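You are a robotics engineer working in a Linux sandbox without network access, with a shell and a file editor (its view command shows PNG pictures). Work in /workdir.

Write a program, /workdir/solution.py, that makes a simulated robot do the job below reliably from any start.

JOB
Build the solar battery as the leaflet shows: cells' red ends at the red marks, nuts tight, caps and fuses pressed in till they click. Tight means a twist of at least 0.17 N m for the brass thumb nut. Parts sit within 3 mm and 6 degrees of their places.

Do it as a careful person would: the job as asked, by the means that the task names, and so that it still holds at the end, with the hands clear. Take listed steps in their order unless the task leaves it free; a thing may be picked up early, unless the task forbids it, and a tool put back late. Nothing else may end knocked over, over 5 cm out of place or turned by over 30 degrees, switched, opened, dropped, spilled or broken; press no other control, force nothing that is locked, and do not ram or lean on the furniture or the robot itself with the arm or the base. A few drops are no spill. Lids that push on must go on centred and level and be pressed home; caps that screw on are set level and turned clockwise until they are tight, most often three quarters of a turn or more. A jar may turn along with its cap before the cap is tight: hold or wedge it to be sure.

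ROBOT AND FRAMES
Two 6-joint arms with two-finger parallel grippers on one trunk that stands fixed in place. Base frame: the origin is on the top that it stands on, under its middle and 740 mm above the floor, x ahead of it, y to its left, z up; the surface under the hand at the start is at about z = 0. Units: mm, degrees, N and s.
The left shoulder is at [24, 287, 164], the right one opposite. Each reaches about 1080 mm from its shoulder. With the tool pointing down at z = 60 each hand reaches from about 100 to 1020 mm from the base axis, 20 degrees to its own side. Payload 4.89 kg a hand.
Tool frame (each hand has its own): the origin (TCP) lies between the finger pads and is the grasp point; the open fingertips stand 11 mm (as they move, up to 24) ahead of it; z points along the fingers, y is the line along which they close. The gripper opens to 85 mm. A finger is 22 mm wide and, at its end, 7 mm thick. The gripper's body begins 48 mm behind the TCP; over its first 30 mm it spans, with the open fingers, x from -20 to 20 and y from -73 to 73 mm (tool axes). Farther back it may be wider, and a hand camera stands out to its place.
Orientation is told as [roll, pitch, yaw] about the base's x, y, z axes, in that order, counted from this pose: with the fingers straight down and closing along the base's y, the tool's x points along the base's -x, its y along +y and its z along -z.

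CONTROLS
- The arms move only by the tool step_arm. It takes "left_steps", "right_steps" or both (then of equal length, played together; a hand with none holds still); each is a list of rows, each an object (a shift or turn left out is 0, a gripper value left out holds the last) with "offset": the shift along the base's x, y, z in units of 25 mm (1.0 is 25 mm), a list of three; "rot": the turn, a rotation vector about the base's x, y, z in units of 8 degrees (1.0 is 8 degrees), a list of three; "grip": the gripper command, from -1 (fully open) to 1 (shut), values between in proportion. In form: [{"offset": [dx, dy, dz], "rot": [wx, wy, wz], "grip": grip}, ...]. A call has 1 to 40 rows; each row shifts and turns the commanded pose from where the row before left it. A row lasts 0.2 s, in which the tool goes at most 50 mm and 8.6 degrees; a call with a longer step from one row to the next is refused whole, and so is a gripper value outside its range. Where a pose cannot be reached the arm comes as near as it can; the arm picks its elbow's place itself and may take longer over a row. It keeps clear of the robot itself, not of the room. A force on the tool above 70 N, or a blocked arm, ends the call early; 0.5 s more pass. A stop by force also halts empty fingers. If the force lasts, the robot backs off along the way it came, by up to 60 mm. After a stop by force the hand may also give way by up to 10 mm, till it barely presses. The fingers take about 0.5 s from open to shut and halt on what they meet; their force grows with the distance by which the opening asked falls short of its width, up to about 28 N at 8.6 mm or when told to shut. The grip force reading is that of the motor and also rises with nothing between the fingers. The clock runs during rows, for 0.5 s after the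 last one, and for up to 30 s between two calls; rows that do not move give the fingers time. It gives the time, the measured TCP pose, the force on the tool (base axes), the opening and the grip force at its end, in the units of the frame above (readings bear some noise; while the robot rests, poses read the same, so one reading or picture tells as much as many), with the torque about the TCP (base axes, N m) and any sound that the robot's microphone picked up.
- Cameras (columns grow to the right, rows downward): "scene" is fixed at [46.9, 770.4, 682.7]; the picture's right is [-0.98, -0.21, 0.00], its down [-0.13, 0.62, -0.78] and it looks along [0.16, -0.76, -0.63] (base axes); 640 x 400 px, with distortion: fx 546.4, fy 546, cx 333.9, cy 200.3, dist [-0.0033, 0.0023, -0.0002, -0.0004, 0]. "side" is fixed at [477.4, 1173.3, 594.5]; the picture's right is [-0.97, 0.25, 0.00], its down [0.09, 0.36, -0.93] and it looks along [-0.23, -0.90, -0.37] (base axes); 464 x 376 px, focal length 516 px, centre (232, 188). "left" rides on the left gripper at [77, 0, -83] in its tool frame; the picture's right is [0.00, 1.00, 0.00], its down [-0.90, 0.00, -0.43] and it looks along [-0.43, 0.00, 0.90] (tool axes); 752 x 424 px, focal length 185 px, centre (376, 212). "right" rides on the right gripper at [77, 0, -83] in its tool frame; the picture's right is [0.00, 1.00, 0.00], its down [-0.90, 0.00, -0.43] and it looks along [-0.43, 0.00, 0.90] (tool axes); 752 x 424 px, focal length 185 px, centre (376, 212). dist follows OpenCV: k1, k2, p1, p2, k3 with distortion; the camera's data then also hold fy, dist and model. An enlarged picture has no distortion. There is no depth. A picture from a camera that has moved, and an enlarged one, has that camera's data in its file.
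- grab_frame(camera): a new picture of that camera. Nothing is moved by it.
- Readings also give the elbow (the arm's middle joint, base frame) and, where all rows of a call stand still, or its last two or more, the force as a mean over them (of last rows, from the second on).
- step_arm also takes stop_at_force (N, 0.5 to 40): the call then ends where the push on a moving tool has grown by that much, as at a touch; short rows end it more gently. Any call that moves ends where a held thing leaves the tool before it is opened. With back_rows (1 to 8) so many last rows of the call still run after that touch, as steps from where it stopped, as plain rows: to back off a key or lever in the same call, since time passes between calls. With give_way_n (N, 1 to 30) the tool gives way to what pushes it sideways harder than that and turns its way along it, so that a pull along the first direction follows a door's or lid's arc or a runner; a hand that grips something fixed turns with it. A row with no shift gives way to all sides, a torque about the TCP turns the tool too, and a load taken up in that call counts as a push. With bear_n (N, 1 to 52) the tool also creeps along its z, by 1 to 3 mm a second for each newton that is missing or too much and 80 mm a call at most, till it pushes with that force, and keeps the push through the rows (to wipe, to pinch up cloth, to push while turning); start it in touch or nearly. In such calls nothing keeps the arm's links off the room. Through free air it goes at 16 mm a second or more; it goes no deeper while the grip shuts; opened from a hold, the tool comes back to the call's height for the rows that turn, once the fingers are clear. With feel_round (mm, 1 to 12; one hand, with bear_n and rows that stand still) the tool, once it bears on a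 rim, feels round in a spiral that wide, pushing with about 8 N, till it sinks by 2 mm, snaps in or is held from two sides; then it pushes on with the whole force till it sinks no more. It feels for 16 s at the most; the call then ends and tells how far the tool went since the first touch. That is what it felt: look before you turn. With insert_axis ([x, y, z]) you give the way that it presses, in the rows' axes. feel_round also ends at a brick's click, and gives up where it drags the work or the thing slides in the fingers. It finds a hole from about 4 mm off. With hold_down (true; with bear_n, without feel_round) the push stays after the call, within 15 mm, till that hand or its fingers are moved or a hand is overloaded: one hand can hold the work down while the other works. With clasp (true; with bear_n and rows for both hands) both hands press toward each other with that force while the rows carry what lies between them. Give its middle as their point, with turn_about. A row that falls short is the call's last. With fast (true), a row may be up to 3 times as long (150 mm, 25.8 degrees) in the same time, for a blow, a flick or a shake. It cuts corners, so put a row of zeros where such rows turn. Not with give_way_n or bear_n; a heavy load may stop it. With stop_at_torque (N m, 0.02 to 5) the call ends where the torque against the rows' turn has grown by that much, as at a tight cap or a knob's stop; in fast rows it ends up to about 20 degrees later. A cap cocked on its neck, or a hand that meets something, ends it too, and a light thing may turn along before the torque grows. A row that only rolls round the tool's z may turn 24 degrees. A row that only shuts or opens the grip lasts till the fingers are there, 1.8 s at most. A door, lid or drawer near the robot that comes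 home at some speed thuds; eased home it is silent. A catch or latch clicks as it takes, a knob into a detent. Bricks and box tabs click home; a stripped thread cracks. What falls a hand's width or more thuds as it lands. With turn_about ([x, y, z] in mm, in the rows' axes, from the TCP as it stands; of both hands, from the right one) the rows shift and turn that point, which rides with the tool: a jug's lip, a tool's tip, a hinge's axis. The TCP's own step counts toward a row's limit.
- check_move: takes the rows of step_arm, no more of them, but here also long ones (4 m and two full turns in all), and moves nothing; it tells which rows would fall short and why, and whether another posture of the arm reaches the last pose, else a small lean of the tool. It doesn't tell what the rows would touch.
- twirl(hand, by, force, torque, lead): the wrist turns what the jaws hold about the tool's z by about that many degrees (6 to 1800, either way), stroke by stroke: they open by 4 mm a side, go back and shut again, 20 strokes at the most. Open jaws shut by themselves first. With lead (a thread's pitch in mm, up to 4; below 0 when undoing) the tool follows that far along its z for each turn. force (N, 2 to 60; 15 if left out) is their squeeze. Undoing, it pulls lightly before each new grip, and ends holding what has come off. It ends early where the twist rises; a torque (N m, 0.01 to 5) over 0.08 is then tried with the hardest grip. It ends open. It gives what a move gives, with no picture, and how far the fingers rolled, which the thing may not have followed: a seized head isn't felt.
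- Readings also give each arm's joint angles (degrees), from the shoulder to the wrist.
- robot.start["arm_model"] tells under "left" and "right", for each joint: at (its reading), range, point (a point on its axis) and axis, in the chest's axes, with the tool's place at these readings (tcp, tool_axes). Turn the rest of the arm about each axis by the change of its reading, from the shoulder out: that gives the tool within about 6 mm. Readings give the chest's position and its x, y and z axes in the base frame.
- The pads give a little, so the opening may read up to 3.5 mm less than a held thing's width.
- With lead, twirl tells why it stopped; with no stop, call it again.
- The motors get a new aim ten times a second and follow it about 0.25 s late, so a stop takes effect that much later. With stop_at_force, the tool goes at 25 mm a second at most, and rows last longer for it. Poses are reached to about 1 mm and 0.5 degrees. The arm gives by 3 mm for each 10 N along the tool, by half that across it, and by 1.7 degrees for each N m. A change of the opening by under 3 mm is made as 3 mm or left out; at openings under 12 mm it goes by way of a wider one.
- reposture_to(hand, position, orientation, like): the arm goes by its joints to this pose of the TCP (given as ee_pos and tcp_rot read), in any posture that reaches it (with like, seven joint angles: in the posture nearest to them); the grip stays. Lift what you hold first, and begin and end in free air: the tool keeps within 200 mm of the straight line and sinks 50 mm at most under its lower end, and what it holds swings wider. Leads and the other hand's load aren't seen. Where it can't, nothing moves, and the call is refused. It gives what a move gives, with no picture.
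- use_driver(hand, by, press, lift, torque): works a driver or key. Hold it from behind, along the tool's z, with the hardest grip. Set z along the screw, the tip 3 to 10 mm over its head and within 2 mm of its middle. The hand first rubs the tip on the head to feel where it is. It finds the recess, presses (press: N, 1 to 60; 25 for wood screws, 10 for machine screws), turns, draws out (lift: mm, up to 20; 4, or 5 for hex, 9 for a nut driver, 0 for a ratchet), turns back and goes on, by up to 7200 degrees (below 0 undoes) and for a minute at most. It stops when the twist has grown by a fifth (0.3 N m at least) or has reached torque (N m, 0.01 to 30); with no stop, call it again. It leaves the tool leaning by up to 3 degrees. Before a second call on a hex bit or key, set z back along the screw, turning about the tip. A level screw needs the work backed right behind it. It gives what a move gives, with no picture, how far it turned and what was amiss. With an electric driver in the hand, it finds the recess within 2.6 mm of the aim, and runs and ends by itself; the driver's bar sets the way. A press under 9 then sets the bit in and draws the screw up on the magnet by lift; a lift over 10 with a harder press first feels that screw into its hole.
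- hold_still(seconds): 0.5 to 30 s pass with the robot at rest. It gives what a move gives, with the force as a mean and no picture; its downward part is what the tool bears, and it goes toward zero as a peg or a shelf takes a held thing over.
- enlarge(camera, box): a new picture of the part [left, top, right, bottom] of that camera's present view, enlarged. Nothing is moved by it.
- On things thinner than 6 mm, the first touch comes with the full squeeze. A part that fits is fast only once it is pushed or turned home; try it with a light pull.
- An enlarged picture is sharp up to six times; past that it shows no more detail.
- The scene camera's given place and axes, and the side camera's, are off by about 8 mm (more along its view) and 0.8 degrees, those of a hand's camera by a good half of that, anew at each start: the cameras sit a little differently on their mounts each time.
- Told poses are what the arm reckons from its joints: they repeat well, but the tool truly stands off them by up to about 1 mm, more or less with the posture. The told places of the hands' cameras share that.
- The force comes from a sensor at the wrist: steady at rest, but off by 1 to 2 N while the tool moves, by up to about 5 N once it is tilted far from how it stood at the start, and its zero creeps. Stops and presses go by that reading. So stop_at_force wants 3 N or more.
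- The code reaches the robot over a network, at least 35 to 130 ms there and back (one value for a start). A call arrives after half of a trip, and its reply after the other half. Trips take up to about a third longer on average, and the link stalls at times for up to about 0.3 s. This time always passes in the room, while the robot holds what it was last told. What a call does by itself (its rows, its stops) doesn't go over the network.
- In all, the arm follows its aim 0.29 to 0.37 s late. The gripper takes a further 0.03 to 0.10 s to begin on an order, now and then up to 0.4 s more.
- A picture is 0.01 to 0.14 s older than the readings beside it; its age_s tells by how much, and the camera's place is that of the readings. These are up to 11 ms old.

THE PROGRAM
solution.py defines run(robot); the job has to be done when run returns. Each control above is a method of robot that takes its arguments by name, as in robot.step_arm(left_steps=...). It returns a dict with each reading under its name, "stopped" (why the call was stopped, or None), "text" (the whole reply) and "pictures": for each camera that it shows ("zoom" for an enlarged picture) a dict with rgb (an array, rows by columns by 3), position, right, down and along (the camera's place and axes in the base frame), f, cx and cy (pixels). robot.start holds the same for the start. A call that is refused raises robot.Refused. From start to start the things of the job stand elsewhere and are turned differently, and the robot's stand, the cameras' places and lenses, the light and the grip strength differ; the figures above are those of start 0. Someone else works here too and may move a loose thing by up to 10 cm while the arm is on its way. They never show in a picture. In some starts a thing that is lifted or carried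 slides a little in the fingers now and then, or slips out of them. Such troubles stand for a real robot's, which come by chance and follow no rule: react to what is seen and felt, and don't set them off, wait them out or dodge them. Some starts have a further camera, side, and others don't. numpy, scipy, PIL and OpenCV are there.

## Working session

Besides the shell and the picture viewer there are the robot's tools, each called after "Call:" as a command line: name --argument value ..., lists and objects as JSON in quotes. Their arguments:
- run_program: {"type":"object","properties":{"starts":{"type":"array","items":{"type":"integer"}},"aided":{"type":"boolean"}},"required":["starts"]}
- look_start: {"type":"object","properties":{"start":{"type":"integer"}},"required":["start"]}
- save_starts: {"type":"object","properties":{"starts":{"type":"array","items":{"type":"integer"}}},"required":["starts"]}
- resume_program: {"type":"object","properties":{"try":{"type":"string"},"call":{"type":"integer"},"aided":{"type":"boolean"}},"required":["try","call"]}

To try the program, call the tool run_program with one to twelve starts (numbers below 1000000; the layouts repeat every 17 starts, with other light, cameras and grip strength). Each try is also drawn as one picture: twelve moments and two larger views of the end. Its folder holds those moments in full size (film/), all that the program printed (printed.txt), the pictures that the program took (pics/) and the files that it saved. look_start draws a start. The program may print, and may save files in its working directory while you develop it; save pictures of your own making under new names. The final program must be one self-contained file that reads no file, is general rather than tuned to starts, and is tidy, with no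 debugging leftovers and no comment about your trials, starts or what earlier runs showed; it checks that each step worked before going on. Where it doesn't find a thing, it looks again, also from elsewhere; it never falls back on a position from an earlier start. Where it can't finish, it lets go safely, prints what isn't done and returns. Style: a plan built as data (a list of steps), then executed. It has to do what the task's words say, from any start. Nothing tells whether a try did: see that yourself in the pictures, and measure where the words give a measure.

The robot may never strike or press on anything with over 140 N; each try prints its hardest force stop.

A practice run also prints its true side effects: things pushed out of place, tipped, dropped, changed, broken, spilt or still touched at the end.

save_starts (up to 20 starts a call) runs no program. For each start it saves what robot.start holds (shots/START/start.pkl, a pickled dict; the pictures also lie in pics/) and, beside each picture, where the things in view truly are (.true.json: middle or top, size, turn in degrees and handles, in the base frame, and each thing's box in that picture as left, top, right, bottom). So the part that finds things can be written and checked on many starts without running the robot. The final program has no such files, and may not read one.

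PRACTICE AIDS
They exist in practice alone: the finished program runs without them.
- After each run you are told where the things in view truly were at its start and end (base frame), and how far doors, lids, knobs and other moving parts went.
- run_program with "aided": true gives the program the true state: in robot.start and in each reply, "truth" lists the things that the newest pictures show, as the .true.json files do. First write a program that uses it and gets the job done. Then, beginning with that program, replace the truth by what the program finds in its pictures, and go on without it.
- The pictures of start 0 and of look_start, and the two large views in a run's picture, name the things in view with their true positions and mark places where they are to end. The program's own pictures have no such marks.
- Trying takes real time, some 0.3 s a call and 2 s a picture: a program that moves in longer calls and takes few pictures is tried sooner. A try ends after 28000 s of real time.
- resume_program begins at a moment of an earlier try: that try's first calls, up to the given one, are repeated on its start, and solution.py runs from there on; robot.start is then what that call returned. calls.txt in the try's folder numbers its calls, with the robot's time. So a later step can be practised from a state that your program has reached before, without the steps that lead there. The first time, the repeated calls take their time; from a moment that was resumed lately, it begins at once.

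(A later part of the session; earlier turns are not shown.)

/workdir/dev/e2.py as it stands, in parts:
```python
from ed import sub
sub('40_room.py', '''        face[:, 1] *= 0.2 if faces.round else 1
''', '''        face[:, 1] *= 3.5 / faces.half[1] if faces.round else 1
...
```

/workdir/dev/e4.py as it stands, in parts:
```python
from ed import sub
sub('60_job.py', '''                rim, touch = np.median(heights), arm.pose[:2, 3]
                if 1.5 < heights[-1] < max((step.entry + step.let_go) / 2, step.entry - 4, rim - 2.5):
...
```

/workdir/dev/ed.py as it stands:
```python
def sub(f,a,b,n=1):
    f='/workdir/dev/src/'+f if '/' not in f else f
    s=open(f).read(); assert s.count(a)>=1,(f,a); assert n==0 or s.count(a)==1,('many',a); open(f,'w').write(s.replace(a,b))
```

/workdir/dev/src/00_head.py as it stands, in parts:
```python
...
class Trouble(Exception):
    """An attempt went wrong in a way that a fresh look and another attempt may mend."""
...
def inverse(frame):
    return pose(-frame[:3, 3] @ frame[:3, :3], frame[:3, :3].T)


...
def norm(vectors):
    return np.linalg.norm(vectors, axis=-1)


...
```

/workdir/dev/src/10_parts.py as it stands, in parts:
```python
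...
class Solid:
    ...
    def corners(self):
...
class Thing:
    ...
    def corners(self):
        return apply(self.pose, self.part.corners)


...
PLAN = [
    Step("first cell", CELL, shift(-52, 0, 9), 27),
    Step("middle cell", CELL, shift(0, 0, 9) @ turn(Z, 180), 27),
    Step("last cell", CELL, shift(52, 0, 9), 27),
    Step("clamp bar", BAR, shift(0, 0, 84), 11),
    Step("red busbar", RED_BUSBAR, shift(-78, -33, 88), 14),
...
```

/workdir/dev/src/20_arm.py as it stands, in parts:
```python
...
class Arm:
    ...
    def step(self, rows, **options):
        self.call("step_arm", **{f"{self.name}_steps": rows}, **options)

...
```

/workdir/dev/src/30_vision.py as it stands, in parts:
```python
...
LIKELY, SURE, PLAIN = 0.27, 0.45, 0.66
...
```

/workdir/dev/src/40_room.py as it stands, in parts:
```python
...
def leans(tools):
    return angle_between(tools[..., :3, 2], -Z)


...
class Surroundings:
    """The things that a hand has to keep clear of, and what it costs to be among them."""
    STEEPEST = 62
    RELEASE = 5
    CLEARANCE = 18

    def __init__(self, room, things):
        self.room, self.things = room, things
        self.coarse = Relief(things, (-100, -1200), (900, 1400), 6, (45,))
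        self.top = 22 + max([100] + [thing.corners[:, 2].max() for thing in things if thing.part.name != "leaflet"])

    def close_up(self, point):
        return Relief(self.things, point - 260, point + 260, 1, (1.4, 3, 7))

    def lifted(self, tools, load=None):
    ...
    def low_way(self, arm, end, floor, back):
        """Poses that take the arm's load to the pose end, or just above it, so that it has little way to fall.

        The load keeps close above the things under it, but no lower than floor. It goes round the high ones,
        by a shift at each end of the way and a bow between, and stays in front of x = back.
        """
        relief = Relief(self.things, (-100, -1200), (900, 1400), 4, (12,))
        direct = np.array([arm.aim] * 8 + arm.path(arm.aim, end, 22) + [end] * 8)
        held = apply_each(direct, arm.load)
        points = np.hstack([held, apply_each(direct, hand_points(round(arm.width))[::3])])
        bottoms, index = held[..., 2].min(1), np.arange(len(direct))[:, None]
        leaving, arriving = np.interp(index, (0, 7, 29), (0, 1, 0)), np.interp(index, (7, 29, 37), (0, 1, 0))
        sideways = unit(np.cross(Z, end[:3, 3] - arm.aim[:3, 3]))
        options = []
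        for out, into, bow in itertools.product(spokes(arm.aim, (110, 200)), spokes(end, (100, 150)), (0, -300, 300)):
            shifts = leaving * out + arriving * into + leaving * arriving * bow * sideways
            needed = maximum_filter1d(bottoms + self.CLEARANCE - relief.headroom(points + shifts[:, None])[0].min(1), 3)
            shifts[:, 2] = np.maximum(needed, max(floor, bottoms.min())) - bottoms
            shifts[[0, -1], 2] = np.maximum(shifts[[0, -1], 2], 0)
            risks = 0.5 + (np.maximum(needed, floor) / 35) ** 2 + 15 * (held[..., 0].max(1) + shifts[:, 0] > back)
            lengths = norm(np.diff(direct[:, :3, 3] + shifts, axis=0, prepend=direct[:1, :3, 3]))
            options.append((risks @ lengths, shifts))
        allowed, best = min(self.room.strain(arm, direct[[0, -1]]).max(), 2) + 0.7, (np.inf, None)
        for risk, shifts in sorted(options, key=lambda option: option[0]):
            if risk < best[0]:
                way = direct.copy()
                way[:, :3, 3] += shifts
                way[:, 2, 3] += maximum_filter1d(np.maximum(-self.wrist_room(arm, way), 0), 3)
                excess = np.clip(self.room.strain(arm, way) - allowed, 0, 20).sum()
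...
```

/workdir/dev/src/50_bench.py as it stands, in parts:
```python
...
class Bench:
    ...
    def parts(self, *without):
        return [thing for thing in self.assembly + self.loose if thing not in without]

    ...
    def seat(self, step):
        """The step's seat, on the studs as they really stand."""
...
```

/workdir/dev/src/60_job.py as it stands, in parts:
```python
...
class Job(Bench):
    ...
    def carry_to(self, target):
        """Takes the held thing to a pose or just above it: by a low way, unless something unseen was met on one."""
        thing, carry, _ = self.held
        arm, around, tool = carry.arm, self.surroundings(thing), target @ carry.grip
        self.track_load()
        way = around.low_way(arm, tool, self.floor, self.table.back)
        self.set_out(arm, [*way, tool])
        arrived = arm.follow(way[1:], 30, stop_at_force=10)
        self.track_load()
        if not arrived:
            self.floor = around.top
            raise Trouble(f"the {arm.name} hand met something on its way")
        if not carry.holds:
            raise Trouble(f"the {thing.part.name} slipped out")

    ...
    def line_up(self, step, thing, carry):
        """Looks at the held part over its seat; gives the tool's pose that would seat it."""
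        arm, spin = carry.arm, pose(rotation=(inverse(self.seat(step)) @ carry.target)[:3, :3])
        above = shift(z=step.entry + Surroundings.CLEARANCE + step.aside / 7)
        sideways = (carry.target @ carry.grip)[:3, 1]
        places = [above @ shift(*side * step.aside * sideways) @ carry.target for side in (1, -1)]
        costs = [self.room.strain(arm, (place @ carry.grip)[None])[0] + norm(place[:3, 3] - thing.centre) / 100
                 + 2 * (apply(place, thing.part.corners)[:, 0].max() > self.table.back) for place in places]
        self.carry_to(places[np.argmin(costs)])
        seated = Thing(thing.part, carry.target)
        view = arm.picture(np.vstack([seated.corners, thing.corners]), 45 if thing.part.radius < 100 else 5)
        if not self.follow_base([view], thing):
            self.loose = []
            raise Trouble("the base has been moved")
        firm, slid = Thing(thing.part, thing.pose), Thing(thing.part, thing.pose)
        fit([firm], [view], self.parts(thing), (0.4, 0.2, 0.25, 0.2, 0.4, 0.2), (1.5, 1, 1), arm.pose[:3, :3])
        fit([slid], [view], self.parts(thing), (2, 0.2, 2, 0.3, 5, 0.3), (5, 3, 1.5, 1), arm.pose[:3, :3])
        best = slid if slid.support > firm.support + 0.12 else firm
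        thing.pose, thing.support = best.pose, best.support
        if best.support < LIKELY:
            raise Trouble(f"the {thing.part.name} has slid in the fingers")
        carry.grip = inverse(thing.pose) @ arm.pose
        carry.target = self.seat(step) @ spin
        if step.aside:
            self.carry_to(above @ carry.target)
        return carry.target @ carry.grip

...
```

```bash
cd /workdir/dev; cat src/00_head.py src/20_arm.py
```

```text
"""Builds the solar battery: cells, clamp bar, busbars, thumb nuts, caps, fuses and guard.

Lengths are in mm, angles in degrees, poses are 4 x 4 matrices in the robot's base frame.
Parts are found by fitting solid models to the pictures of the two hand cameras.
"""
import contextlib
import dataclasses
import functools
import itertools
from dataclasses import dataclass

import cv2
import numpy as np
from scipy.ndimage import maximum_filter1d
from scipy.spatial.transform import Rotation

X, Y, Z = np.eye(3)
TOOL_DOWN = np.diag([-1.0, 1.0, -1.0, 1.0])
CHANCE = np.random.default_rng(0)


class Trouble(Exception):
    """An attempt went wrong in a way that a fresh look and another attempt may mend."""


# ---------------------------------------------------------------- geometry

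def pose(position=(0, 0, 0), rotation=None):
    result = np.eye(4)
    result[:3, 3] = position
    if rotation is not None:
        result[:3, :3] = rotation
    return result


def shift(x=0.0, y=0.0, z=0.0):
    return pose((x, y, z))


def turn(axis, degrees):
    return pose(rotation=cv2.Rodrigues(np.radians(degrees) * np.asarray(axis, float))[0])


def inverse(frame):
    return pose(-frame[:3, 3] @ frame[:3, :3], frame[:3, :3].T)


def apply(frame, points):
    return np.asarray(points, float) @ frame[:3, :3].T + frame[:3, 3]


def apply_each(frames, points):
    return points @ np.swapaxes(frames[:, :3, :3], 1, 2) + frames[:, None, :3, 3]


def moved(frame, step):
    """The frame shifted by step[:3] and turned about its own origin by the rotation vector step[3:]."""
    return pose(frame[:3, 3] + step[:3], turn(step[3:], 1)[:3, :3] @ frame[:3, :3])


def step_between(start, end):
    rotation = Rotation.from_matrix(end[:3, :3] @ start[:3, :3].T)
    return np.r_[end[:3, 3] - start[:3, 3], rotation.as_rotvec(degrees=True)]


def norm(vectors):
    return np.linalg.norm(vectors, axis=-1)


def unit(vectors):
    return vectors / np.maximum(norm(vectors), 1e-9)[..., None]


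def angle_between(a, b):
    return np.degrees(np.arccos(np.clip(np.sum(unit(a) * unit(b), axis=-1), -1, 1)))


# ---------------------------------------------------------------- arms

LINK_BALLS = ((3, 72), (3, 70), (8, 70), (2, 62), (7, 52), (3, 55), (2, 55), (3, 50))
HAND_BALLS = np.array([(0, 0, -90, 50), (0, 0, 0, 25), (0, 50, -50, 30), (0, -50, -50, 30), (80, 0, -96, 30)])
BALL_RADII = np.r_[[radius for count, radius in LINK_BALLS for _ in range(count)], HAND_BALLS[:, 3]]
ELBOW_UP = (-45, -35, 0, 125, 90, 90, -45)
NO_LOAD, LOAD_MARGIN = np.zeros((0, 3)), 22
TRUNK, LIMB, OUTER, WRIST, HAND = slice(0, 14), slice(8, None), slice(18, None), slice(22, 31), slice(27, None)


def gaps(balls, others):
    """The least distance between two sets of balls, for each pose."""
    mine, theirs = balls[..., :3], others[..., :3]
    apart = np.sqrt(abs(np.sum(mine ** 2, -1)[..., None] + np.sum(theirs ** 2, -1)[..., None, :]
                        - 2 * mine @ np.swapaxes(theirs, -1, -2)))
    return (apart - balls[..., None, 3] - others[..., None, :, 3]).min((-1, -2))


class Arm:
    """One arm: its kinematics in the elbow-up posture, its readings and its moves."""

    def __init__(self, robot, name):
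        self.robot, self.name = robot, name
        self.side = 1 if name == "left" else -1
        model, chest = robot.start["arm_model"][name], np.array(robot.start["chest position"])
        joints, across = np.array(model["point"]) + chest, np.array(model["axis"][1])
        flat = joints - np.outer((joints - joints[0]) @ across, across)
        self.root, self.joints = joints[0], list(zip(joints, model["axis"], model["at"]))
        self.shoulder_offset = abs((joints[1] - joints[0]) @ across)
        self.wrist_offset = abs((joints[6] - joints[0]) @ across)
        self.upper_arm, self.forearm = norm(flat[3] - flat[1]), norm(flat[4] - flat[3])
        self.wrist_link = abs((joints[6] - joints[5]) @ model["axis"][5])
        self.tool_length = abs((model["tcp"] + chest - joints[5]) @ model["axis"][6])
        self.reply, self.clicked, self.calibrated = robot.start, False, False
        self.table_colour, self.shunned, self.most_swing = None, [], 160
        self.first_pose, self.aim, self.landings, self.load = self.pose, self.pose, 1, NO_LOAD
        self.mount = inverse(self.pose) @ camera_frame(robot.start["pictures"][name])
        self.focal = robot.start["pictures"][name]["f"]
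        self.picture_size = np.array(robot.start["pictures"][name]["rgb"].shape[1::-1])

    def reading(self, key):
        return self.reply[f"{self.name}_{key}"]

    @property
    def pose(self):
        rotation = Rotation.from_euler("xyz", self.reading("tcp_rot"), degrees=True).as_matrix()
        return pose(self.reading("ee_pos"), rotation) @ TOOL_DOWN

    @property
    def width(self):
        return self.reading("gripper_width")

    def is_at(self, tool):
        return norm(step_between(self.aim, tool)) < 5

    @property
    def elbow_up(self):
        """Whether the arm has the posture that all its moves are planned for."""
        joints, swing = self.reading("joint angles"), self.posture(self.pose[None])[0][0, 0]
        return abs(joints[0] + self.side * swing) < 20 and joints[5] > 0

    def tool_at(self, joints):
        """The tool's pose at these joint angles."""
        tool = np.eye(4)
        for (point, axis, first), angle in zip(self.joints, joints):
            tool = tool @ shift(*point) @ turn(axis, angle - first) @ shift(*-point)
        return tool @ self.first_pose

    def posture(self, tools):
        """For tool poses (n, 4, 4): the angles (swing, pitch, lean, roll), the links' corners and what is in reach."""
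        along = tools[:, :3, 2]
        wrist = tools[:, :3, 3] - self.tool_length * along
        out = wrist - self.root
        radius = norm(out[:, :2])
        swing = np.arctan2(out[:, 1], out[:, 0]) + self.side * np.arcsin(np.minimum(self.wrist_offset / radius, 1))
        ahead = np.c_[np.cos(swing), np.sin(swing), 0 * swing]
        across = np.cross(Z, ahead)
        link = unit(np.cross(along, across))
        pitch = np.arctan2(link[:, 2], np.sum(link * ahead, 1))
        lean = np.arcsin(np.clip(np.sum(along * across, 1), -1, 1))
        back = -tools[:, :3, 0]
        roll = np.arctan2(np.sum(back * np.cross(link, along), 1), np.sum(back * link, 1))
        knuckle = wrist - self.wrist_link * link
        reach, rise = np.sum((knuckle - self.root) * ahead, 1), knuckle[:, 2] - self.root[2]
        span = np.hypot(reach, rise)
        spread = (self.upper_arm ** 2 + span ** 2 - self.forearm ** 2) / (2 * self.upper_arm * span)
        slope = np.arctan2(rise, reach) + np.arccos(np.clip(spread, -1, 1))
        elbow = self.root + self.upper_arm * (np.cos(slope)[:, None] * ahead + np.sin(slope)[:, None] * Z)
        offset = -self.side * across
        corners = np.stack([self.root * [1, 1, 0] + 0 * wrist, self.root + 0 * wrist,
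                            self.root + self.shoulder_offset * offset, elbow + self.shoulder_offset * offset, elbow,
                            knuckle - self.wrist_offset * offset, knuckle, wrist,
                            wrist + (self.tool_length - 110) * along], 1)
        angles = np.degrees(np.c_[swing, pitch, lean, roll])
        in_reach = ((radius > self.wrist_offset + 25) & (span > 155) & (span < self.upper_arm + self.forearm - 12)
                    & (abs(angles) < [160, 80, 70, 166]).all(1) & (self.side * angles[:, 0] < self.most_swing))
        return angles, corners, in_reach

    def balls(self, tools):
        """For each tool pose, balls (middle and radius) that fill the arm and the hand and outline its load."""
        corners = self.posture(tools)[1]
        links = [corners[:, link] + share * (corners[:, link + 1] - corners[:, link])
                 for link, (count, _) in enumerate(LINK_BALLS) for share in np.arange(1, count + 1) / count]
        middles = np.hstack([np.stack(links, 1), apply_each(tools, np.vstack([HAND_BALLS[:, :3], self.load]))])
        return np.dstack([middles, np.tile(np.r_[BALL_RADII, [LOAD_MARGIN] * len(self.load)], (len(tools), 1))])

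    def path(self, start, end, count=12):
        """Tool poses from start to end that swing round the arm's axis and keep the wrist within its range."""
        angles = self.posture(np.array([start, end]))[0]
        places = [apply(turn(Z, -swing), tool[:3, 3] - self.root) for tool, swing in zip((start, end), angles[:, 0])]
        tools = []
        for share in np.linspace(0, 1, count + 1)[1:]:
            swing, pitch, lean, roll = angles[0] + share * (angles[1] - angles[0])
            place = places[0] + share * (places[1] - places[0])
            tools.append(shift(*self.root) @ turn(Z, swing) @ shift(*place)
                         @ turn(Y, -pitch) @ turn(X, lean) @ turn(Z, roll) @ TOOL_DOWN)
        return tools

    def rows(self, tools, pace, twist):
        rows, last = [], self.aim
        for tool in tools:
            step = step_between(last, tool)
            count = max(1, int(np.ceil(max(norm(step[:3]) / pace, norm(step[3:]) / twist))))
            rows += [{"offset": list(step[:3] / count / 25), "rot": list(step[3:] / count / 8)} for _ in range(count)]
            last = tool
        return rows

    def call(self, control, **arguments):
        try:
            self.reply = getattr(self.robot, control)(**arguments)
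        except self.robot.Refused as refusal:
            raise Trouble(str(refusal)) from refusal
        self.clicked |= any(sound in str(self.reply.get("heard")) for sound in ("snap", "click"))

    def step(self, rows, **options):
        self.call("step_arm", **{f"{self.name}_steps": rows}, **options)

    def reaches(self, tools):
        """Asks the robot whether the arm can go through the poses."""
        return "fall short" not in self.robot.check_move(**{f"{self.name}_steps": self.rows(tools, 4000, 360)})["text"]

    def follow(self, tools, pace=45, opening=None, **options):
        """Moves through the poses, pace mm to a row; tells whether the last one was reached without a stop."""
        rows = self.rows(tools, pace, 8.2)
        if opening is not None:
            rows[0]["grip"] = grip_command(opening)
        for first in range(0, len(rows), 40):
            self.step(rows[first:first + 40], **options)
            if self.reply["stopped"] or "out of reach" in self.reply["text"]:
                self.aim, self.landings = self.pose, 1
                if "left the tool" in self.reply["text"]:
                    raise Trouble("what was held has slipped out")
                return False
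        miss = step_between(tools[-1], self.pose)
        self.landings = self.landings + 1 if norm(miss[:3]) < 1.5 else 1
        self.aim = moved(tools[-1], miss / min(self.landings, 4))
        return True

    def move(self, tools, **options):
        if not self.follow(tools, **options):
            raise Trouble(f"the {self.name} hand was stopped on its way")

    def unfold(self):
        """Brings the arm from any other posture into the elbow-up one, by short moves of its joints."""
        for joints in np.linspace(self.reading("joint angles"), ELBOW_UP, 7)[1:]:
            tool = self.tool_at(joints)
            angles = Rotation.from_matrix((tool @ TOOL_DOWN)[:3, :3]).as_euler("xyz", degrees=True)
            self.call("reposture_to", hand=self.name, position=list(tool[:3, 3]), orientation=list(angles),
                      like=list(joints))
            self.aim, self.landings = self.pose, 1
            if self.reply["stopped"]:
                raise Trouble(self.reply["stopped"])

    def lower(self, tool, force, pace=3):
        """Goes gently to a pose; tells whether it met something before."""
        return not self.follow([tool], pace, stop_at_force=force)

    def bear(self, force, seconds, slide=0 * X, **options):
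        """Pushes straight down with that force, shifting by slide meanwhile."""
        count = min(round(5 * seconds), 40)
        self.step([{"offset": list(slide / count / 25)}] * count, bear_n=force, insert_axis=[0, 0, -1], **options)
        self.aim, self.landings = shift(z=-0.45 * max(self.reading("ft_force")[2], 0)) @ self.pose, 0

    def twirl(self, torque, lead):
        """Turns what is between the jaws clockwise for a while; tells whether that torque was reached."""
        self.call("twirl", hand=self.name, by=1080, force=25, torque=torque, lead=lead)
        self.aim, self.landings = self.pose, 0
        if self.reply["stopped"] and "torque" not in self.reply["stopped"]:
            raise Trouble(self.reply["stopped"])
        return bool(self.reply["stopped"])

    def grip(self, opening):
        self.step([{"grip": grip_command(opening)}])

    def viewpoint(self, target, height, yaw, ahead, aside, tilt=0):
        """The tool pose from which the camera, that high above the target, has it at these bearings."""
        tool = turn(Z, yaw) @ turn(Y, tilt) @ TOOL_DOWN
        ray = apply(tool, (-np.tan(np.radians(ahead)), np.tan(np.radians(aside)), 1))
        return shift(*target + ray * height / ray[2] - apply(tool, self.mount[:3, 3])) @ tool

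    def picture(self, points, margin=12):
        """A picture enlarged so far that it just shows the points."""
        local = apply(inverse(self.pose @ self.mount), points)
        pixels = self.picture_size / 2 + self.focal * local[:, :2] / np.maximum(local[:, 2:], 10)
        low, high = np.clip([pixels.min(0), pixels.max(0)], 0, self.picture_size)
        needed = high - low + 2 * margin * self.focal / np.median(local[:, 2])
        half = self.picture_size / 2 * np.clip(max(needed / self.picture_size), 1 / 6, 0.99)
        middle = np.clip((low + high) / 2, half, self.picture_size - half)
        reply = self.robot.enlarge(camera=self.name, box=[round(each) for each in np.r_[middle - half, middle + half]])
        return View(self, reply["pictures"]["zoom"])


def grip_command(opening):
    return float(np.clip(1 - 2 * opening / 85, -1, 1))
```

```bash
cd /workdir; ls runs/034_start187 runs/034_start187/* | head -30; grep -n -i "met something" runs/034_start187/printed.txt | head; ls shots | head -100 | tr '\n' ' '
```

```text
runs/034_start187/calls.txt
runs/034_start187/film.png
runs/034_start187/printed.txt
runs/034_start187/solution.py
runs/034_start187/trace.pkl
runs/034_start187/trace.txt

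runs/034_start187:
calls.txt
film.png
printed.txt
solution.py
trace.pkl
trace.txt
4:guard: the right hand met something on its way
0 1 10 1004 1010 1021 1027 1038 1044 1055 1061 1072 1078 1089 1095 11 1106 1123 1140 1157 1174 1191 12 1208 13 14 15 16 18 188 2 22 3 35 4 5 52 6 7 8 9 
```

View /workdir/runs/034_start187/film.png

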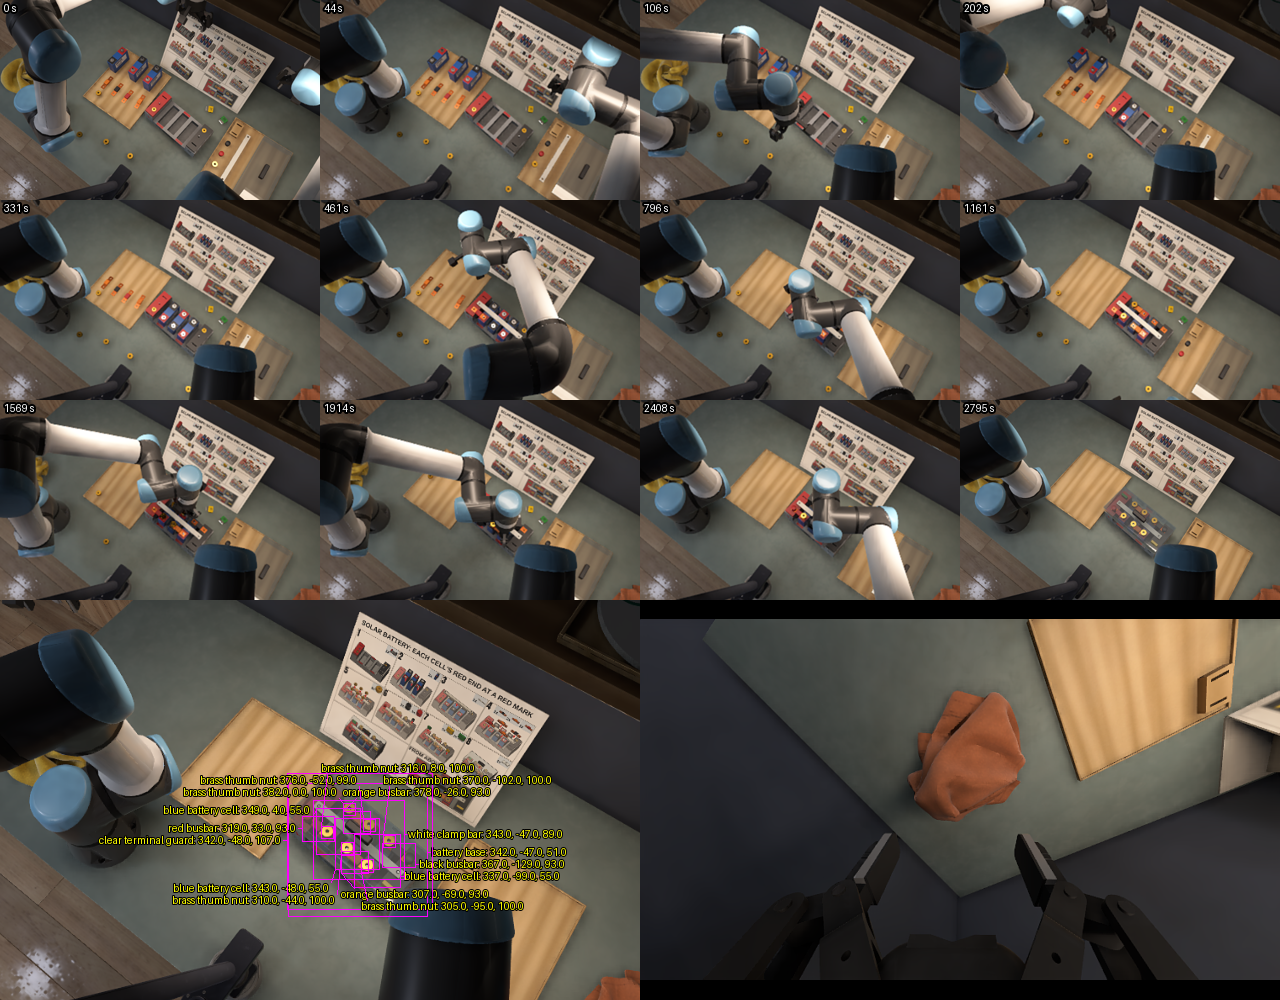

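```bash
cd /workdir; ls view | head; grep -n -i "guard" runs/034_start187/trace.txt | head -20; cat runs/034_start187/printed.txt | head
```

```text
a.png
b.png
c.png
m.png
m2.png
scenes0.png
scenes1.png
36:   guard(365.3,-424.5,35.9 t0 y0 q0.78)
455:   guard(366.1,-422.7,41.9 t2 y0 q0.90)
624:[c797 v164] == guard
627:[c803 v166]   inspect guard(366.1,-422.7,41.9 t2 y0 q0.90) -> guard(365.5,-424.5,37.2 t0 y0 q0.78) cpu0.8
633:[c809 v167]   picked guard(366.2,-424.3,37.8 t0 y-0 q0.84) w 16.00
638:[c812 v167] == guard
647:[c825 v169]   inspect guard(366.5,-424.4,43.0 t0 y0 q0.84) -> guard(366.1,-424.7,37.1 t0 y-0 q0.78) cpu0.8
653:[c831 v170]   picked guard(366.4,-424.3,37.8 t0 y-0 q0.85) w 16.00
nut 4: what was held has slipped out
nut 5: the thumb nut has been moved
nut 6: the thumb nut has been moved, and maybe its tray
guard: the right hand met something on its way
The battery is built.
[c850] real 5702 cpu 151 MB 178 robot 2795.20
```

```bash
cd /workdir; sed -n 624,660p runs/034_start187/trace.txt | cut -c1-260; cat dev/trace.py | head -80
```

```text
[c797 v164] == guard
[c799 v164]      r step_ 12  [427.,-327.,223.] [0.,-0.4,30.1] F [0.8,0.1,-0.5] w 85.10
[c802 v165]      r step_ 12  [372.2,-485.2,222.4] [0.,0.,30.1] F [1.2,0.5,-0.4] w 85.10
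[c803 v166]   inspect guard(366.1,-422.7,41.9 t2 y0 q0.90) -> guard(365.5,-424.5,37.2 t0 y0 q0.78) cpu0.8
[c803 v166]   choose right cost 0.07  lean 0.12 0.05 open 32.00 to [343.2,-47.,70.8] cpu0.1
[c805 v166]      r step_ 12  [365.,-424.6,158.] [0.,0.2,0.3] F [1.2,0.2,0.] w 32.00
[c806 v166]      r step_ 10 {'stop_at_force': 8} [365.7,-424.1,109.9] [0.,0.2,0.3] F [1.3,0.1,-0.4] w 32.00
[c808 v167]      r step_ 6 {'stop_at_force': 6} [366.1,-424.4,80.] [0.,0.2,0.3] F [0.6,0.3,-0.4] w 32.00
[c809 v167]      r step_ 1  [366.1,-424.3,80.2] [0.,0.1,-0.1] F [1.2,0.6,-0.7] w 16.00
[c809 v167]   picked guard(366.2,-424.3,37.8 t0 y-0 q0.84) w 16.00
[c810 v167]      r step_ 2  [365.6,-424.2,107.2] [0.,0.2,-0.2] F [1.,0.5,-2.9] w 16.00
[c812 v167]      r step_ 40 {'stop_at_force': 10} [90.6,-126.4,107.9] [-0.4,-0.2,81.2] F [2.9,-0.6,-2.2] w 16.30 stopped in row 33 (right hand): FORCE; the commanded pose now lies on the row's line, as far along as the tool got
[c812 v167]   ! line_up the right hand met something on its way
[c812 v167]   ! attempt the right hand met something on its way
[c812 v167] == guard
[c813 v167]      r step_ 6  [90.4,-126.,210.5] [0.3,-0.2,81.6] F [1.4,0.5,-2.6] w 16.00
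[c815 v167]      r step_ 37 {'stop_at_force': 10} [365.6,-424.6,210.7] [0.5,0.1,0.5] F [0.7,0.8,-2.4] w 16.00
[c816 v167]      r step_ 24 {'stop_at_force': 8} [365.9,-424.8,90.8] [0.2,-0.1,0.] F [0.9,0.6,-2.5] w 16.00
[c817 v167]      r step_ 10 {'stop_at_force': 4} [366.1,-424.5,85.4] [0.2,-0.3,0.] F [0.8,0.2,-2.6] w 16.00 stopped in row 6 (right hand): FORCE; the commanded pose now lies on the row's line, as far along as the tool got
[c818 v167]      r step_ 1  [366.3,-424.5,85.5] [-0.1,0.1,0.] F [1.4,0.,-0.4] w 21.80
[c819 v167]      r step_ 4  [366.,-424.3,158.1] [-0.1,0.1,0.] F [0.8,0.5,-0.7] w 21.80
[c821 v167]      r step_ 12  [479.7,-429.5,223.1] [0.,0.2,-29.8] F [0.8,0.2,0.] w 85.10
[c824 v168]      r step_ 12  [315.4,-460.8,222.9] [0.1,0.1,-29.8] F [1.,0.7,-0.5] w 85.10
[c825 v169]   inspect guard(366.5,-424.4,43.0 t0 y0 q0.84) -> guard(366.1,-424.7,37.1 t0 y-0 q0.78) cpu0.8
[c825 v169]   choose right cost 0.06  lean 0.05 0.05 open 32.00 to [343.2,-47.,70.8] cpu0.1
[c827 v169]      r step_ 12  [365.5,-424.2,157.7] [-0.2,0.3,-0.1] F [0.8,0.,-0.3] w 32.00
[c828 v169]      r step_ 10 {'stop_at_force': 8} [365.5,-424.9,110.1] [0.2,0.,-0.2] F [1.2,0.6,0.2] w 32.00
[c830 v170]      r step_ 6 {'stop_at_force': 6} [366.2,-424.6,80.6] [0.2,0.,-0.2] F [1.1,-0.1,-0.5] w 32.00
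[c831 v170]      r step_ 1  [366.2,-424.6,80.7] [0.4,0.1,-0.2] F [1.1,0.6,-0.4] w 16.00
[c831 v170]   picked guard(366.4,-424.3,37.8 t0 y-0 q0.85) w 16.00
[c832 v170]      r step_ 7  [366.1,-424.9,211.9] [0.6,0.3,-0.2] F [1.1,-0.2,-3.1] w 16.00
[c834 v170]      r step_ 37 {'stop_at_force': 10} [194.2,-30.4,211.4] [0.,0.1,83.4] F [0.7,0.4,-2.5] w 16.00
[c837 v171]      r step_ 37 {'stop_at_force': 10} [341.8,-48.4,211.4] [-0.2,-0.1,83.9] F [0.7,0.5,-2.7] w 16.00
[c837 v171]   line_up base [-0.9,0.4,0.3,-0.,0.,-0.] 0.61 inhand [-0.5,-0.,-0.,-0.1,0.5,0.1] 0.91 tool [342.,-47.9,148.5]
[c838 v171]      r step_ 10 {'stop_at_force': 10} [342.1,-48.1,165.3] [-0.2,-0.1,83.9] F [1.1,0.7,-2.5] w 16.00
[c839 v171]      r step_ 1  [342.1,-48.2,165.6] [0.2,-0.5,83.4] F [1.5,0.4,-2.5] w 16.00
[c840 v171]      r step_ 13 {'stop_at_force': 4} [341.8,-47.9,147.4] [0.1,-0.3,83.5] F [1.3,0.7,-1.5] w 16.00


# ================================================================ dev tracer (not part of the final program)
import pickle, time, traceback, os
_T = {'views': [], 'events': [], 'calls': 0, 't0': time.time(), 'job': None}
_log = open('trace.txt', 'w')
def P(*a, out=False):
    line = ' '.join(np.array2string(np.round(x, 1), separator=',', suppress_small=True).replace(' ', '') if isinstance(x, np.ndarray) else f'{x:.2f}' if isinstance(x, (float, np.floating)) else str(x) for x in a)
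    _log.write(f"[c{_T['calls']} v{len(_T['views'])}] {line}\n"); _log.flush()
    if out: print(f"[c{_T['calls']}] " + line)
def D(t): return f"{t.part.name}({t.centre[0]:.1f},{t.centre[1]:.1f},{t.centre[2]:.1f} t{t.tilt:.0f} y{np.degrees(np.arctan2(t.pose[1,0],t.pose[0,0])):.0f} q{t.support:.2f})"
def _world():
    j = _T['job']
    return dict(base=j.base and j.base.pose, mounted=[(s.label, t.part.name, t.pose) for s, t in j.mounted.items()], loose=[(t.part.name, t.pose, t.support) for t in j.loose],
                mounts={a.name: a.mount for a in j.arms}, colours={a.name: a.table_colour for a in j.arms}, shunned={a.name: list(a.shunned) for a in j.arms},
                fixtures=[(t.part.name, [(s.colour, s.centre, s.half) for s in t.part.solids], t.pose) for t in j.table.fixtures] if j.table else [], sides=j.room.sides, span=j.span,
                calls=_T['calls'], nviews=len(_T['views']))
def _dump(): pickle.dump({k: _T[k] for k in ('views', 'events')}, open('trace.pkl', 'wb'))
def _wrap(cls, name, after=None, before=None):
    f = getattr(cls, name)
    def g(self, *a, **k):
        if before: before(self, *a, **k)
        t = time.process_time()
        try: r = f(self, *a, **k)
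        except Trouble as e:
            P('  !', name, e); raise
        except Exception:
            if name == 'attempt': P('EXC', traceback.format_exc()[-1200:], out=True)
            raise
        finally:
            if cls is not Arm: _T['events'].append((name, _world()))
        if after: after(self, r, time.process_time() - t, *a, **k)
        return r
    setattr(cls, name, g)
_view_init = View.__init__
def _vi(self, arm, picture):
    _view_init(self, arm, picture); _T['calls'] += 1
    _T['views'].append(dict(call=_T['calls'], hand=arm.name, tool=self.tool, width=arm.width, f=picture['f'], cx=picture['cx'], cy=picture['cy'], world=_world(), by=traceback.extract_stack()[-3].name,
                            told=inverse(arm.pose) @ camera_frame(picture)))
View.__init__ = _vi
def _called(arm, r, t, control, **k):
    _T['calls'] += 1; r = arm.reply; n = arm.name
    extra = [l.replace('the force on the tool changed by as much as was asked', 'FORCE')[:170] for l in r['text'].split('\n') if not l.startswith(('left_', 'right_', 'chest', 'clock', 'left joints', 'right joints'))]
    opts = {a: b for a, b in k.items() if not a.endswith('steps') and a not in ('insert_axis', 'hand', 'position', 'orientation', 'like')}
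    P('    ', n[0], control[:5], len(k.get(n + '_steps', [])), opts or '', np.array(r[n + '_ee_pos']), np.array(r[n + '_tcp_rot']), 'F', np.array(r[n + '_ft_force']), 'w', r[n + '_gripper_width'], *extra)
_wrap(Arm, 'call', _called)
_wrap(Arm, 'reaches', lambda a, r, t, tools: (_T.update(calls=_T['calls'] + 1), r or P('  refused', a.name, tools[-1][:3, 3], a.robot.check_move(**{a.name + '_steps': a.rows(tools, 4000, 360)})['text'][:200], _T.update(calls=_T['calls'] + 1))))
_wrap(Job, 'survey', lambda j, r, t, *a: P('survey', f'cpu{t:.0f}', D(j.base), 'back', j.table.back, len(j.table.fixtures), '\n   ' + '\n   '.join(D(x) for x in j.loose)))
_wrap(Job, 'calibrate', lambda j, r, t, a: P('calibrate', a.name, a.calibrated, step_between([v for v in _T['views'] if v['hand'] == a.name][0]['told'], a.mount) * 1, D(j.base)))
_wrap(Job, 'attempt', lambda j, r, t, s: (P('attempt done', r, f'cpu{t:.0f}'), _dump()), lambda j, s: (P('==', s.label), _dump()))
_wrap(Job, 'inspect', lambda j, r, t, th, *a: P('  inspect', D(th), '->', D(r), f'cpu{t:.1f}'))
_wrap(Job, 'choose', lambda j, r, t, s, th: P('  choose None') if r is None else P('  choose', r.arm.name, 'cost', r.cost, 'staged' * r.staged, 'lean', float(leans(th.pose @ r.grip)), float(leans(r.target @ r.grip)), 'open', r.opening, 'to', r.target[:3, 3], f'cpu{t:.1f}'))
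_wrap(Job, 'pick', lambda j, r, t, th, c: P('  picked', D(th), 'w', c.arm.width))
def _pre_line(j, s, th, c): _T['grip'], _T['base'] = c.grip, j.base.pose
_wrap(Job, 'line_up', lambda j, r, t, s, th, c: P('  line_up base', step_between(_T['base'], j.base.pose), j.base.support, 'inhand', step_between(inverse(_T['grip']), inverse(c.grip)), th.support, 'tool', r[:3, 3]), _pre_line)
_wrap(Job, 'check', lambda j, r, t, s, th, a=None: P('  check', r, th.support, 'base', step_between(_T['base'], j.base.pose), j.base.support), lambda j, *a: _T.update(base=j.base.pose))
_wrap(Job, 'drag', lambda j, r, t, th: P('  drag', r, D(th), f'cpu{t:.1f}'))
_wrap(Job, 'seek', lambda j, r, t, s, th: P('  seek done', len(j.loose)), lambda j, s, th: P('  seek', D(th)))
_rng = None
_carry_to, _move = Job.carry_to, Arm.follow
def _ct(j, target):
    global _rng
    if 'DEV_DROP' in globals() and not _T.get('recovering') and j.held[0].part is not CELL:
        _rng = _rng or np.random.default_rng(int(abs(j.base.pose[0, 3]) * 1e4))
        key = (len(j.mounted), 'n')
        if _T.get(key, 0) < 2 and _rng.random() < DEV_DROP: _T['drop'] = True; _T[key] = _T.get(key, 0) + 1
    try: return _carry_to(j, target)
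    finally: _T['drop'] = False
def _mv(arm, tools, pace=45, **k):
    if _T.get('drop') and pace == 30 and _T['job'].held and _T['job'].held[1].arm is arm:
        _T['drop'] = False
        rows = arm.rows(tools, 30, 8.2); left = np.cumsum([25 * norm(np.array(r['offset'])) for r in rows][::-1])[::-1]
        at = left[0] * _rng.random() if _rng.random() < 0.7 else min(left[0], 170) * _rng.random()
        cut = int(np.clip((left > at).sum(), 1, len(rows) - 1)); rows = rows[:cut + 2]
        rows[cut - 1]['grip'] = grip_command(arm.width + 12)
        P('  INJECT', at, left[0])
        for i in range(0, len(rows), 40): arm.step(rows[i:i + 40], stop_at_force=30)
        arm.aim, arm.landings = arm.pose, 1
        arm.grip(0)
        raise Trouble('what was held has slipped out')
```

```bash
cd /workdir/dev; cat src/10_parts.py
```

```text
# ---------------------------------------------------------------- the parts

@dataclass
class Solid:
    """A box, or an upright cylinder, of one colour. bevel: the radius to which its edges are rounded."""
    colour: str
    centre: np.ndarray
    half: np.ndarray
    round: bool = False
    bevel: float = 0.0

    @property
    def corners(self):
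        if self.round:
            spin = np.radians(np.arange(0, 360, 30))
            outline = np.c_[np.cos(spin), np.sin(spin)]
        else:
            outline = np.array([(1, 1), (1, -1), (-1, -1), (-1, 1)])
        return self.centre + self.half * np.array([(x, y, z) for x, y in outline for z in (-1, 1)])


def box(colour, size, x=0, y=0, bottom=0, bevel=0):
    return Solid(colour, np.array([x, y, bottom + size[2] / 2]), np.array(size) / 2, False, bevel)


def disc(colour, diameter, height, x=0, y=0, bottom=0):
    return Solid(colour, np.array([x, y, bottom + height / 2]), np.array([diameter, diameter, height]) / 2, True)


@dataclass
class Pinch:
    """Two opposite faces to hold a part by: those of this box across this axis. risk: a cost for a poor hold."""
    faces: Solid
    axis: int
    risk: float = 0.0


@dataclass(eq=False)
class Part:
    """A kind of part, upright in its own frame.

    spots: patches of colour that give it away in a picture, each with its middle.
    symmetry: how many turns about z leave it looking the same.
    rests: the part's axes that may point up when it lies loose, the handier ones first.
    proof: the share of its edges that a close look must bear out; the plainer its shape, the more.
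    """
    name: str
    solids: list
    spots: list = ()
    symmetry: int = 1
    rests: tuple = (Z,)
    pinches: tuple = ()
    proof: float = 0.48

    def __post_init__(self):
        self.corners = np.vstack([solid.corners for solid in self.solids])
        self.centre = (self.corners.min(0) + self.corners.max(0)) / 2
        self.radius = norm(self.corners - self.centre).max()


@dataclass(eq=False)
class Thing:
    """A part in its place. support: the share of its edges that the last pictures bore out; weight: their number."""
    part: Part
    pose: np.ndarray
    support: float = 0.0
    weight: float = 0.0

    @property
    def tilt(self):
        return angle_between(self.pose[:3, 2], Z)

    @property
    def rest(self):
        """The number of the part's rest that comes nearest to how it lies."""
        return np.argmax((self.pose[2, :3] @ turns_of(self.part)[:, :3, :3] @ np.transpose(self.part.rests)).max(0))

    @property
    def on_edge(self):
        """Whether it stands on a side so narrow that a light push tips it over."""
        return abs(self.tilt - 90) < 15 and np.ptp(self.corners[:, 2]) > 1.6 * np.ptp(self.part.corners[:, 2])

    @property
    def centre(self):
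        return apply(self.pose, self.part.centre)

    @property
    def corners(self):
        return apply(self.pose, self.part.corners)


@functools.lru_cache(None)
def turns_of(part):
    """The turns that leave the part looking the same."""
    return np.array([turn(Z, spin) for spin in np.arange(0, 360, 360 / part.symmetry)])


PAINT = 0.1
ROUND = 24


def end_block(colour, sign):
    x = 109 * sign
    return [box(colour, (42, 116, 12), x, 0, 72), box("grey", (46, 124, 36), 111 * sign, 0, 36),
            disc("brass", 18, 4, 104 * sign, 33 * sign, 84), disc("brass", 5.8, 13.3, 104 * sign, 33 * sign, 88),
            disc("any", 5, 11, 104 * sign, 0, 84), box("black", (23, 3.7, PAINT), x, -36 * sign, 84)]


def terminal(colour, sign):
    return [box(colour, (31, 32.5, 0.8), 0, 32.2 * sign, 75.2), disc("steel", 18, 3, 0, 33 * sign, 76),
            disc("any", 5.8, 11.3, 0, 33 * sign, 79)]


def busbar(colour):
    sleeve, strip = box(colour, (24, 19, 9), bottom=1, bevel=2), box("copper", (70, 18, 2.5))
    holes = [disc("any", 7.2, PAINT, x, 0, z) for x in (-26, 26) for z in (2.5, -PAINT)]
    return Part(f"{colour} busbar", [sleeve, strip] + holes,
                [(colour, (0, 0, 6)), ("copper", (23, 0, 1))], 2, (Z, Y, -Z),
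                (Pinch(sleeve, 1), Pinch(box(colour, (24, 19, 10)), 2), Pinch(strip, 0)))


def cap(colour):
    body, bore = disc(colour, 20, 17.5), disc("any", 7, PAINT, bottom=-PAINT)
    return Part(f"{colour} cap", [body, bore], [(colour, (0, 0, 10))], ROUND, (Z, Y, -Z),
                (Pinch(body, 0), Pinch(box(colour, (16, 16, 19.5)), 2, 1)), 0.59)


def fuse(colour):
    body = box(colour, (28, 9, 22), bevel=1.7)
    blade = [box("steel", (22, 3, 7.5), bottom=-7.5), box("steel", (19, 1, 3.5), bottom=-11)]
    return Part(f"{colour} fuse", [body] + blade, [(colour, (0, 0, 11))], 2, (Y, X, Z, -Z),
                (Pinch(body, 1), Pinch(body, 0), Pinch(box(colour, (19, 4, 33), bottom=-11), 2, 6)))


BASE = Part("base", end_block("red", -1) + end_block("black", 1) + [box("grey", (268, 124, 36))]
            + [box("any", (35.2, 101.2, PAINT), x, 0, 36) for x in (-52, 0, 52)]
            + [box("red", (34, 11.4, PAINT), x, y, 36) for x, y in ((-52, -56.3), (0, 56.3), (52, -56.3))],
            [("red", (-109, 0, 84))])
CELL_CASE = box("blue", (34, 100, 75.2), bevel=2)
CELL_LABELS = box("grey", (34 + 2 * PAINT, 70, 36), bottom=29)
CELL = Part("cell", [CELL_CASE, CELL_LABELS] + terminal("red", -1) + terminal("black", 1),
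            [("red", (0, -32, 76)), ("blue", (0, 0, 38))], 1, (Z, Y, -Y, X, -X),
            (Pinch(box("blue", (34, 60, 40), bottom=36), 0), Pinch(box("blue", (34, 30, 76)), 2)))
BAR = Part("clamp bar", [box("any", (226, 18, 10 - PAINT)), box("white", (226, 18, PAINT), bottom=10 - PAINT)]
           + [box("white", (226, PAINT, 10), 0, 9)] + [disc("any", 6.6, PAINT, x, 0, 10) for x in (-104, 104)],
           [("white", (0, 0, 10))], 2, (Z, Y),
           [Pinch(box("any", (30, 18, 10), x), axis) for axis in (1, 2) for x in (0, -50, 50, -85, 85)], 0.58)
NUT_HEAD, NUT_COLLAR = disc("brass", 23.2, 8.5, bottom=9.5), disc("brass", 13, 9.5)
NUT = Part("thumb nut", [NUT_HEAD, NUT_COLLAR] + [disc("any", 7, PAINT, bottom=z) for z in (18, -PAINT)],
           [("brass", (0, 0, 12))], ROUND, (Z, Y, -Z),
           (Pinch(NUT_HEAD, 0), Pinch(NUT_COLLAR, 0), Pinch(box("brass", (11, 11, 18)), 2, 2)), 0.59)
GUARD_HANDLE = box("black", (60, 16, 19), bottom=50, bevel=2.5)
GUARD = Part("guard", [GUARD_HANDLE, box("clear", (268, 124, 50))], [("black", (0, 0, 60))], 2, (Z,),
             (Pinch(GUARD_HANDLE, 1),))
BUSBARS = RED_BUSBAR, ORANGE_BUSBAR, BLACK_BUSBAR = busbar("red"), busbar("orange"), busbar("black")
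CAPS = RED_CAP, BLACK_CAP = cap("red"), cap("black")
GREEN_FUSE, YELLOW_FUSE = fuse("green"), fuse("yellow")
FAMILIES = ((GUARD, BAR, CELL), BUSBARS, (NUT, *CAPS, GREEN_FUSE, YELLOW_FUSE))


def fingertip(opening):
    """How far ahead of the TCP the fingertips stand."""
    return np.sqrt(57.5 ** 2 - (opening / 2 - 5.6) ** 2) - 33


@functools.lru_cache(None)
def gripper(opening):
    tip, gap = fingertip(opening), opening / 2
    solids = [box("any", (40, 126 + opening / 4, 36), 0, 0, -84), disc("any", 80, 70, 0, 0, -150),
              box("any", (26, 34, 46), -44, 0, -124), box("any", (50, 46, 54), 75, 0, -122)]
    for sign in (-1, 1):
        solids += [box("any", (22, 7, 37), 0, sign * (gap + 3.5), tip - 37),
                   box("any", (15, 6, 30.5), 0, sign * (gap + 10), tip - 37),
                   box("any", (28, 14, 15), 0, sign * (gap + 14), tip - 37),
                   box("any", (40, 33, 24), 0, sign * (gap + 15.5), tip - 57),
                   box("any", (40, 30, 20), 0, sign * (39 + opening / 4), -54)]
    return Part("gripper", solids)


# ---------------------------------------------------------------- the plan

@dataclass(eq=False)
class Step:
    """A part and its seat in the base's frame.

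    entry: how far above its seat the part first meets the base. let_go: the height under which it has surely gone in.
    finish: what is done to it then. aside: how far to the side the part is held, for the camera to see its seat.
    """
    label: str
    part: Part
    seat: np.ndarray
    entry: float
    let_go: float = 5.0
    finish: str = ""
    aside: float = 0.0


PLAN = [
    Step("first cell", CELL, shift(-52, 0, 9), 27),
    Step("middle cell", CELL, shift(0, 0, 9) @ turn(Z, 180), 27),
    Step("last cell", CELL, shift(52, 0, 9), 27),
    Step("clamp bar", BAR, shift(0, 0, 84), 11),
    Step("red busbar", RED_BUSBAR, shift(-78, -33, 88), 14),
    Step("first orange busbar", ORANGE_BUSBAR, shift(-26, 33, 88), 12),
    Step("second orange busbar", ORANGE_BUSBAR, shift(26, -33, 88), 12),
    Step("black busbar", BLACK_BUSBAR, shift(78, 33, 88), 14),
    *[Step(f"nut {number + 1}", NUT, shift(x, y, 90.3), 9.7, 7.2, "tighten")
      for number, (x, y) in enumerate(itertools.product((-52, 0, 52), (-33, 33)))],
    Step("red cap", RED_CAP, shift(-104, -33, 91.2), 10.8, 5, "press"),
    Step("black cap", BLACK_CAP, shift(104, 33, 91.2), 10.8, 5, "press"),
    Step("green fuse", GREEN_FUSE, shift(-109, 36, 84), 12, 8, "press"),
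    Step("yellow fuse", YELLOW_FUSE, shift(109, -36, 84), 12, 8, "press"),
    Step("guard", GUARD, shift(0, 0, 71.2), 13, 3, aside=150),
]
```

```bash
cd /workdir/dev; cp -r src src_037; cat > e90.py <<'EOF'
from ed import sub
sub('40_room.py', '''        by a shift at each end of the way and a bow between, and stays in front of x = back.
''', '''        by a shift at each end of the way and a bow between, and stays between the robot's foot and x = back.
''')
sub('40_room.py', '''            risks = 0.5 + (np.maximum(needed, floor) / 35) ** 2 + 15 * (held[..., 0].max(1) + shifts[:, 0] > back)
''', '''            track = (held + shifts[:, None])[..., :2]
            astray = (track[..., 0].max(1) > back) | (norm(track).min(1) < self.ROBOT_FOOT)
            risks = 0.5 + (np.maximum(needed, floor) / 35) ** 2 + 15 * astray
''')
sub('40_room.py', '''    CLEARANCE = 18
''', '''    CLEARANCE = 18
    ROBOT_FOOT = 80
''')
sub('60_job.py', '''        """Takes the held thing to a pose or just above it: by a low way, unless something unseen was met on one."""
''', '''        """Takes the held thing to a pose or just above it: by a low way, unless something unseen may stand on it."""
''')
sub('60_job.py', '''        way = around.low_way(arm, tool, self.floor, self.table.back)
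''', '''        unseen = Counter(step.part for step in PLAN) - Counter(each.part for each in self.parts())
        floor = max([self.floor] + [part.corners[:, 2].max() + 10 for part in unseen])
        way = around.low_way(arm, tool, floor, self.table.back)
''')
sub('00_head.py', '''import itertools
from dataclasses''', '''import itertools
from collections import Counter
from dataclasses''')
sub('60_job.py', '''        if best.support < LIKELY:
            raise Trouble(f"the {thing.part.name} has slid in the fingers")
        carry.grip = inverse(thing.pose) @ arm.pose
        carry.target = self.seat(step) @ spin
''', '''        grip = inverse(thing.pose) @ arm.pose
        if best.support < LIKELY or leans(grip) > Surroundings.STEEPEST + 5:
            raise Trouble(f"the {thing.part.name} has slid in the fingers")
        carry.grip, carry.target = grip, self.seat(step) @ spin
''')
EOF
cat ed.py; PYTHONPATH=. python3 e90.py; diff -r src src_037 | head -60; awk 'length>120' src/*.py
```

```text
def sub(f,a,b,n=1):
    f='/workdir/dev/src/'+f if '/' not in f else f
    s=open(f).read(); assert s.count(a)>=1,(f,a); assert n==0 or s.count(a)==1,('many',a); open(f,'w').write(s.replace(a,b))
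diff -r src/00_head.py src_037/00_head.py
10d9
< from collections import Counter
diff -r src/40_room.py src_037/40_room.py
269d268
<     ROBOT_FOOT = 80
291c290
<         by a shift at each end of the way and a bow between, and stays between the robot's foot and x = back.
---
>         by a shift at each end of the way and a bow between, and stays in front of x = back.
306,308c305
<             track = (held + shifts[:, None])[..., :2]
<             astray = (track[..., 0].max(1) > back) | (norm(track).min(1) < self.ROBOT_FOOT)
<             risks = 0.5 + (np.maximum(needed, floor) / 35) ** 2 + 15 * astray
---
>             risks = 0.5 + (np.maximum(needed, floor) / 35) ** 2 + 15 * (held[..., 0].max(1) + shifts[:, 0] > back)
diff -r src/60_job.py src_037/60_job.py
136c136
<         """Takes the held thing to a pose or just above it: by a low way, unless something unseen may stand on it."""
---
>         """Takes the held thing to a pose or just above it: by a low way, unless something unseen was met on one."""
140,142c140
<         unseen = Counter(step.part for step in PLAN) - Counter(each.part for each in self.parts())
<         floor = max([self.floor] + [part.corners[:, 2].max() + 10 for part in unseen])
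<         way = around.low_way(arm, tool, floor, self.table.back)
---
>         way = around.low_way(arm, tool, self.floor, self.table.back)
210,211c208
<         grip = inverse(thing.pose) @ arm.pose
<         if best.support < LIKELY or leans(grip) > Surroundings.STEEPEST + 5:
---
>         if best.support < LIKELY:
213c210,211
<         carry.grip, carry.target = grip, self.seat(step) @ spin
---
>         carry.grip = inverse(thing.pose) @ arm.pose
>         carry.target = self.seat(step) @ spin
```

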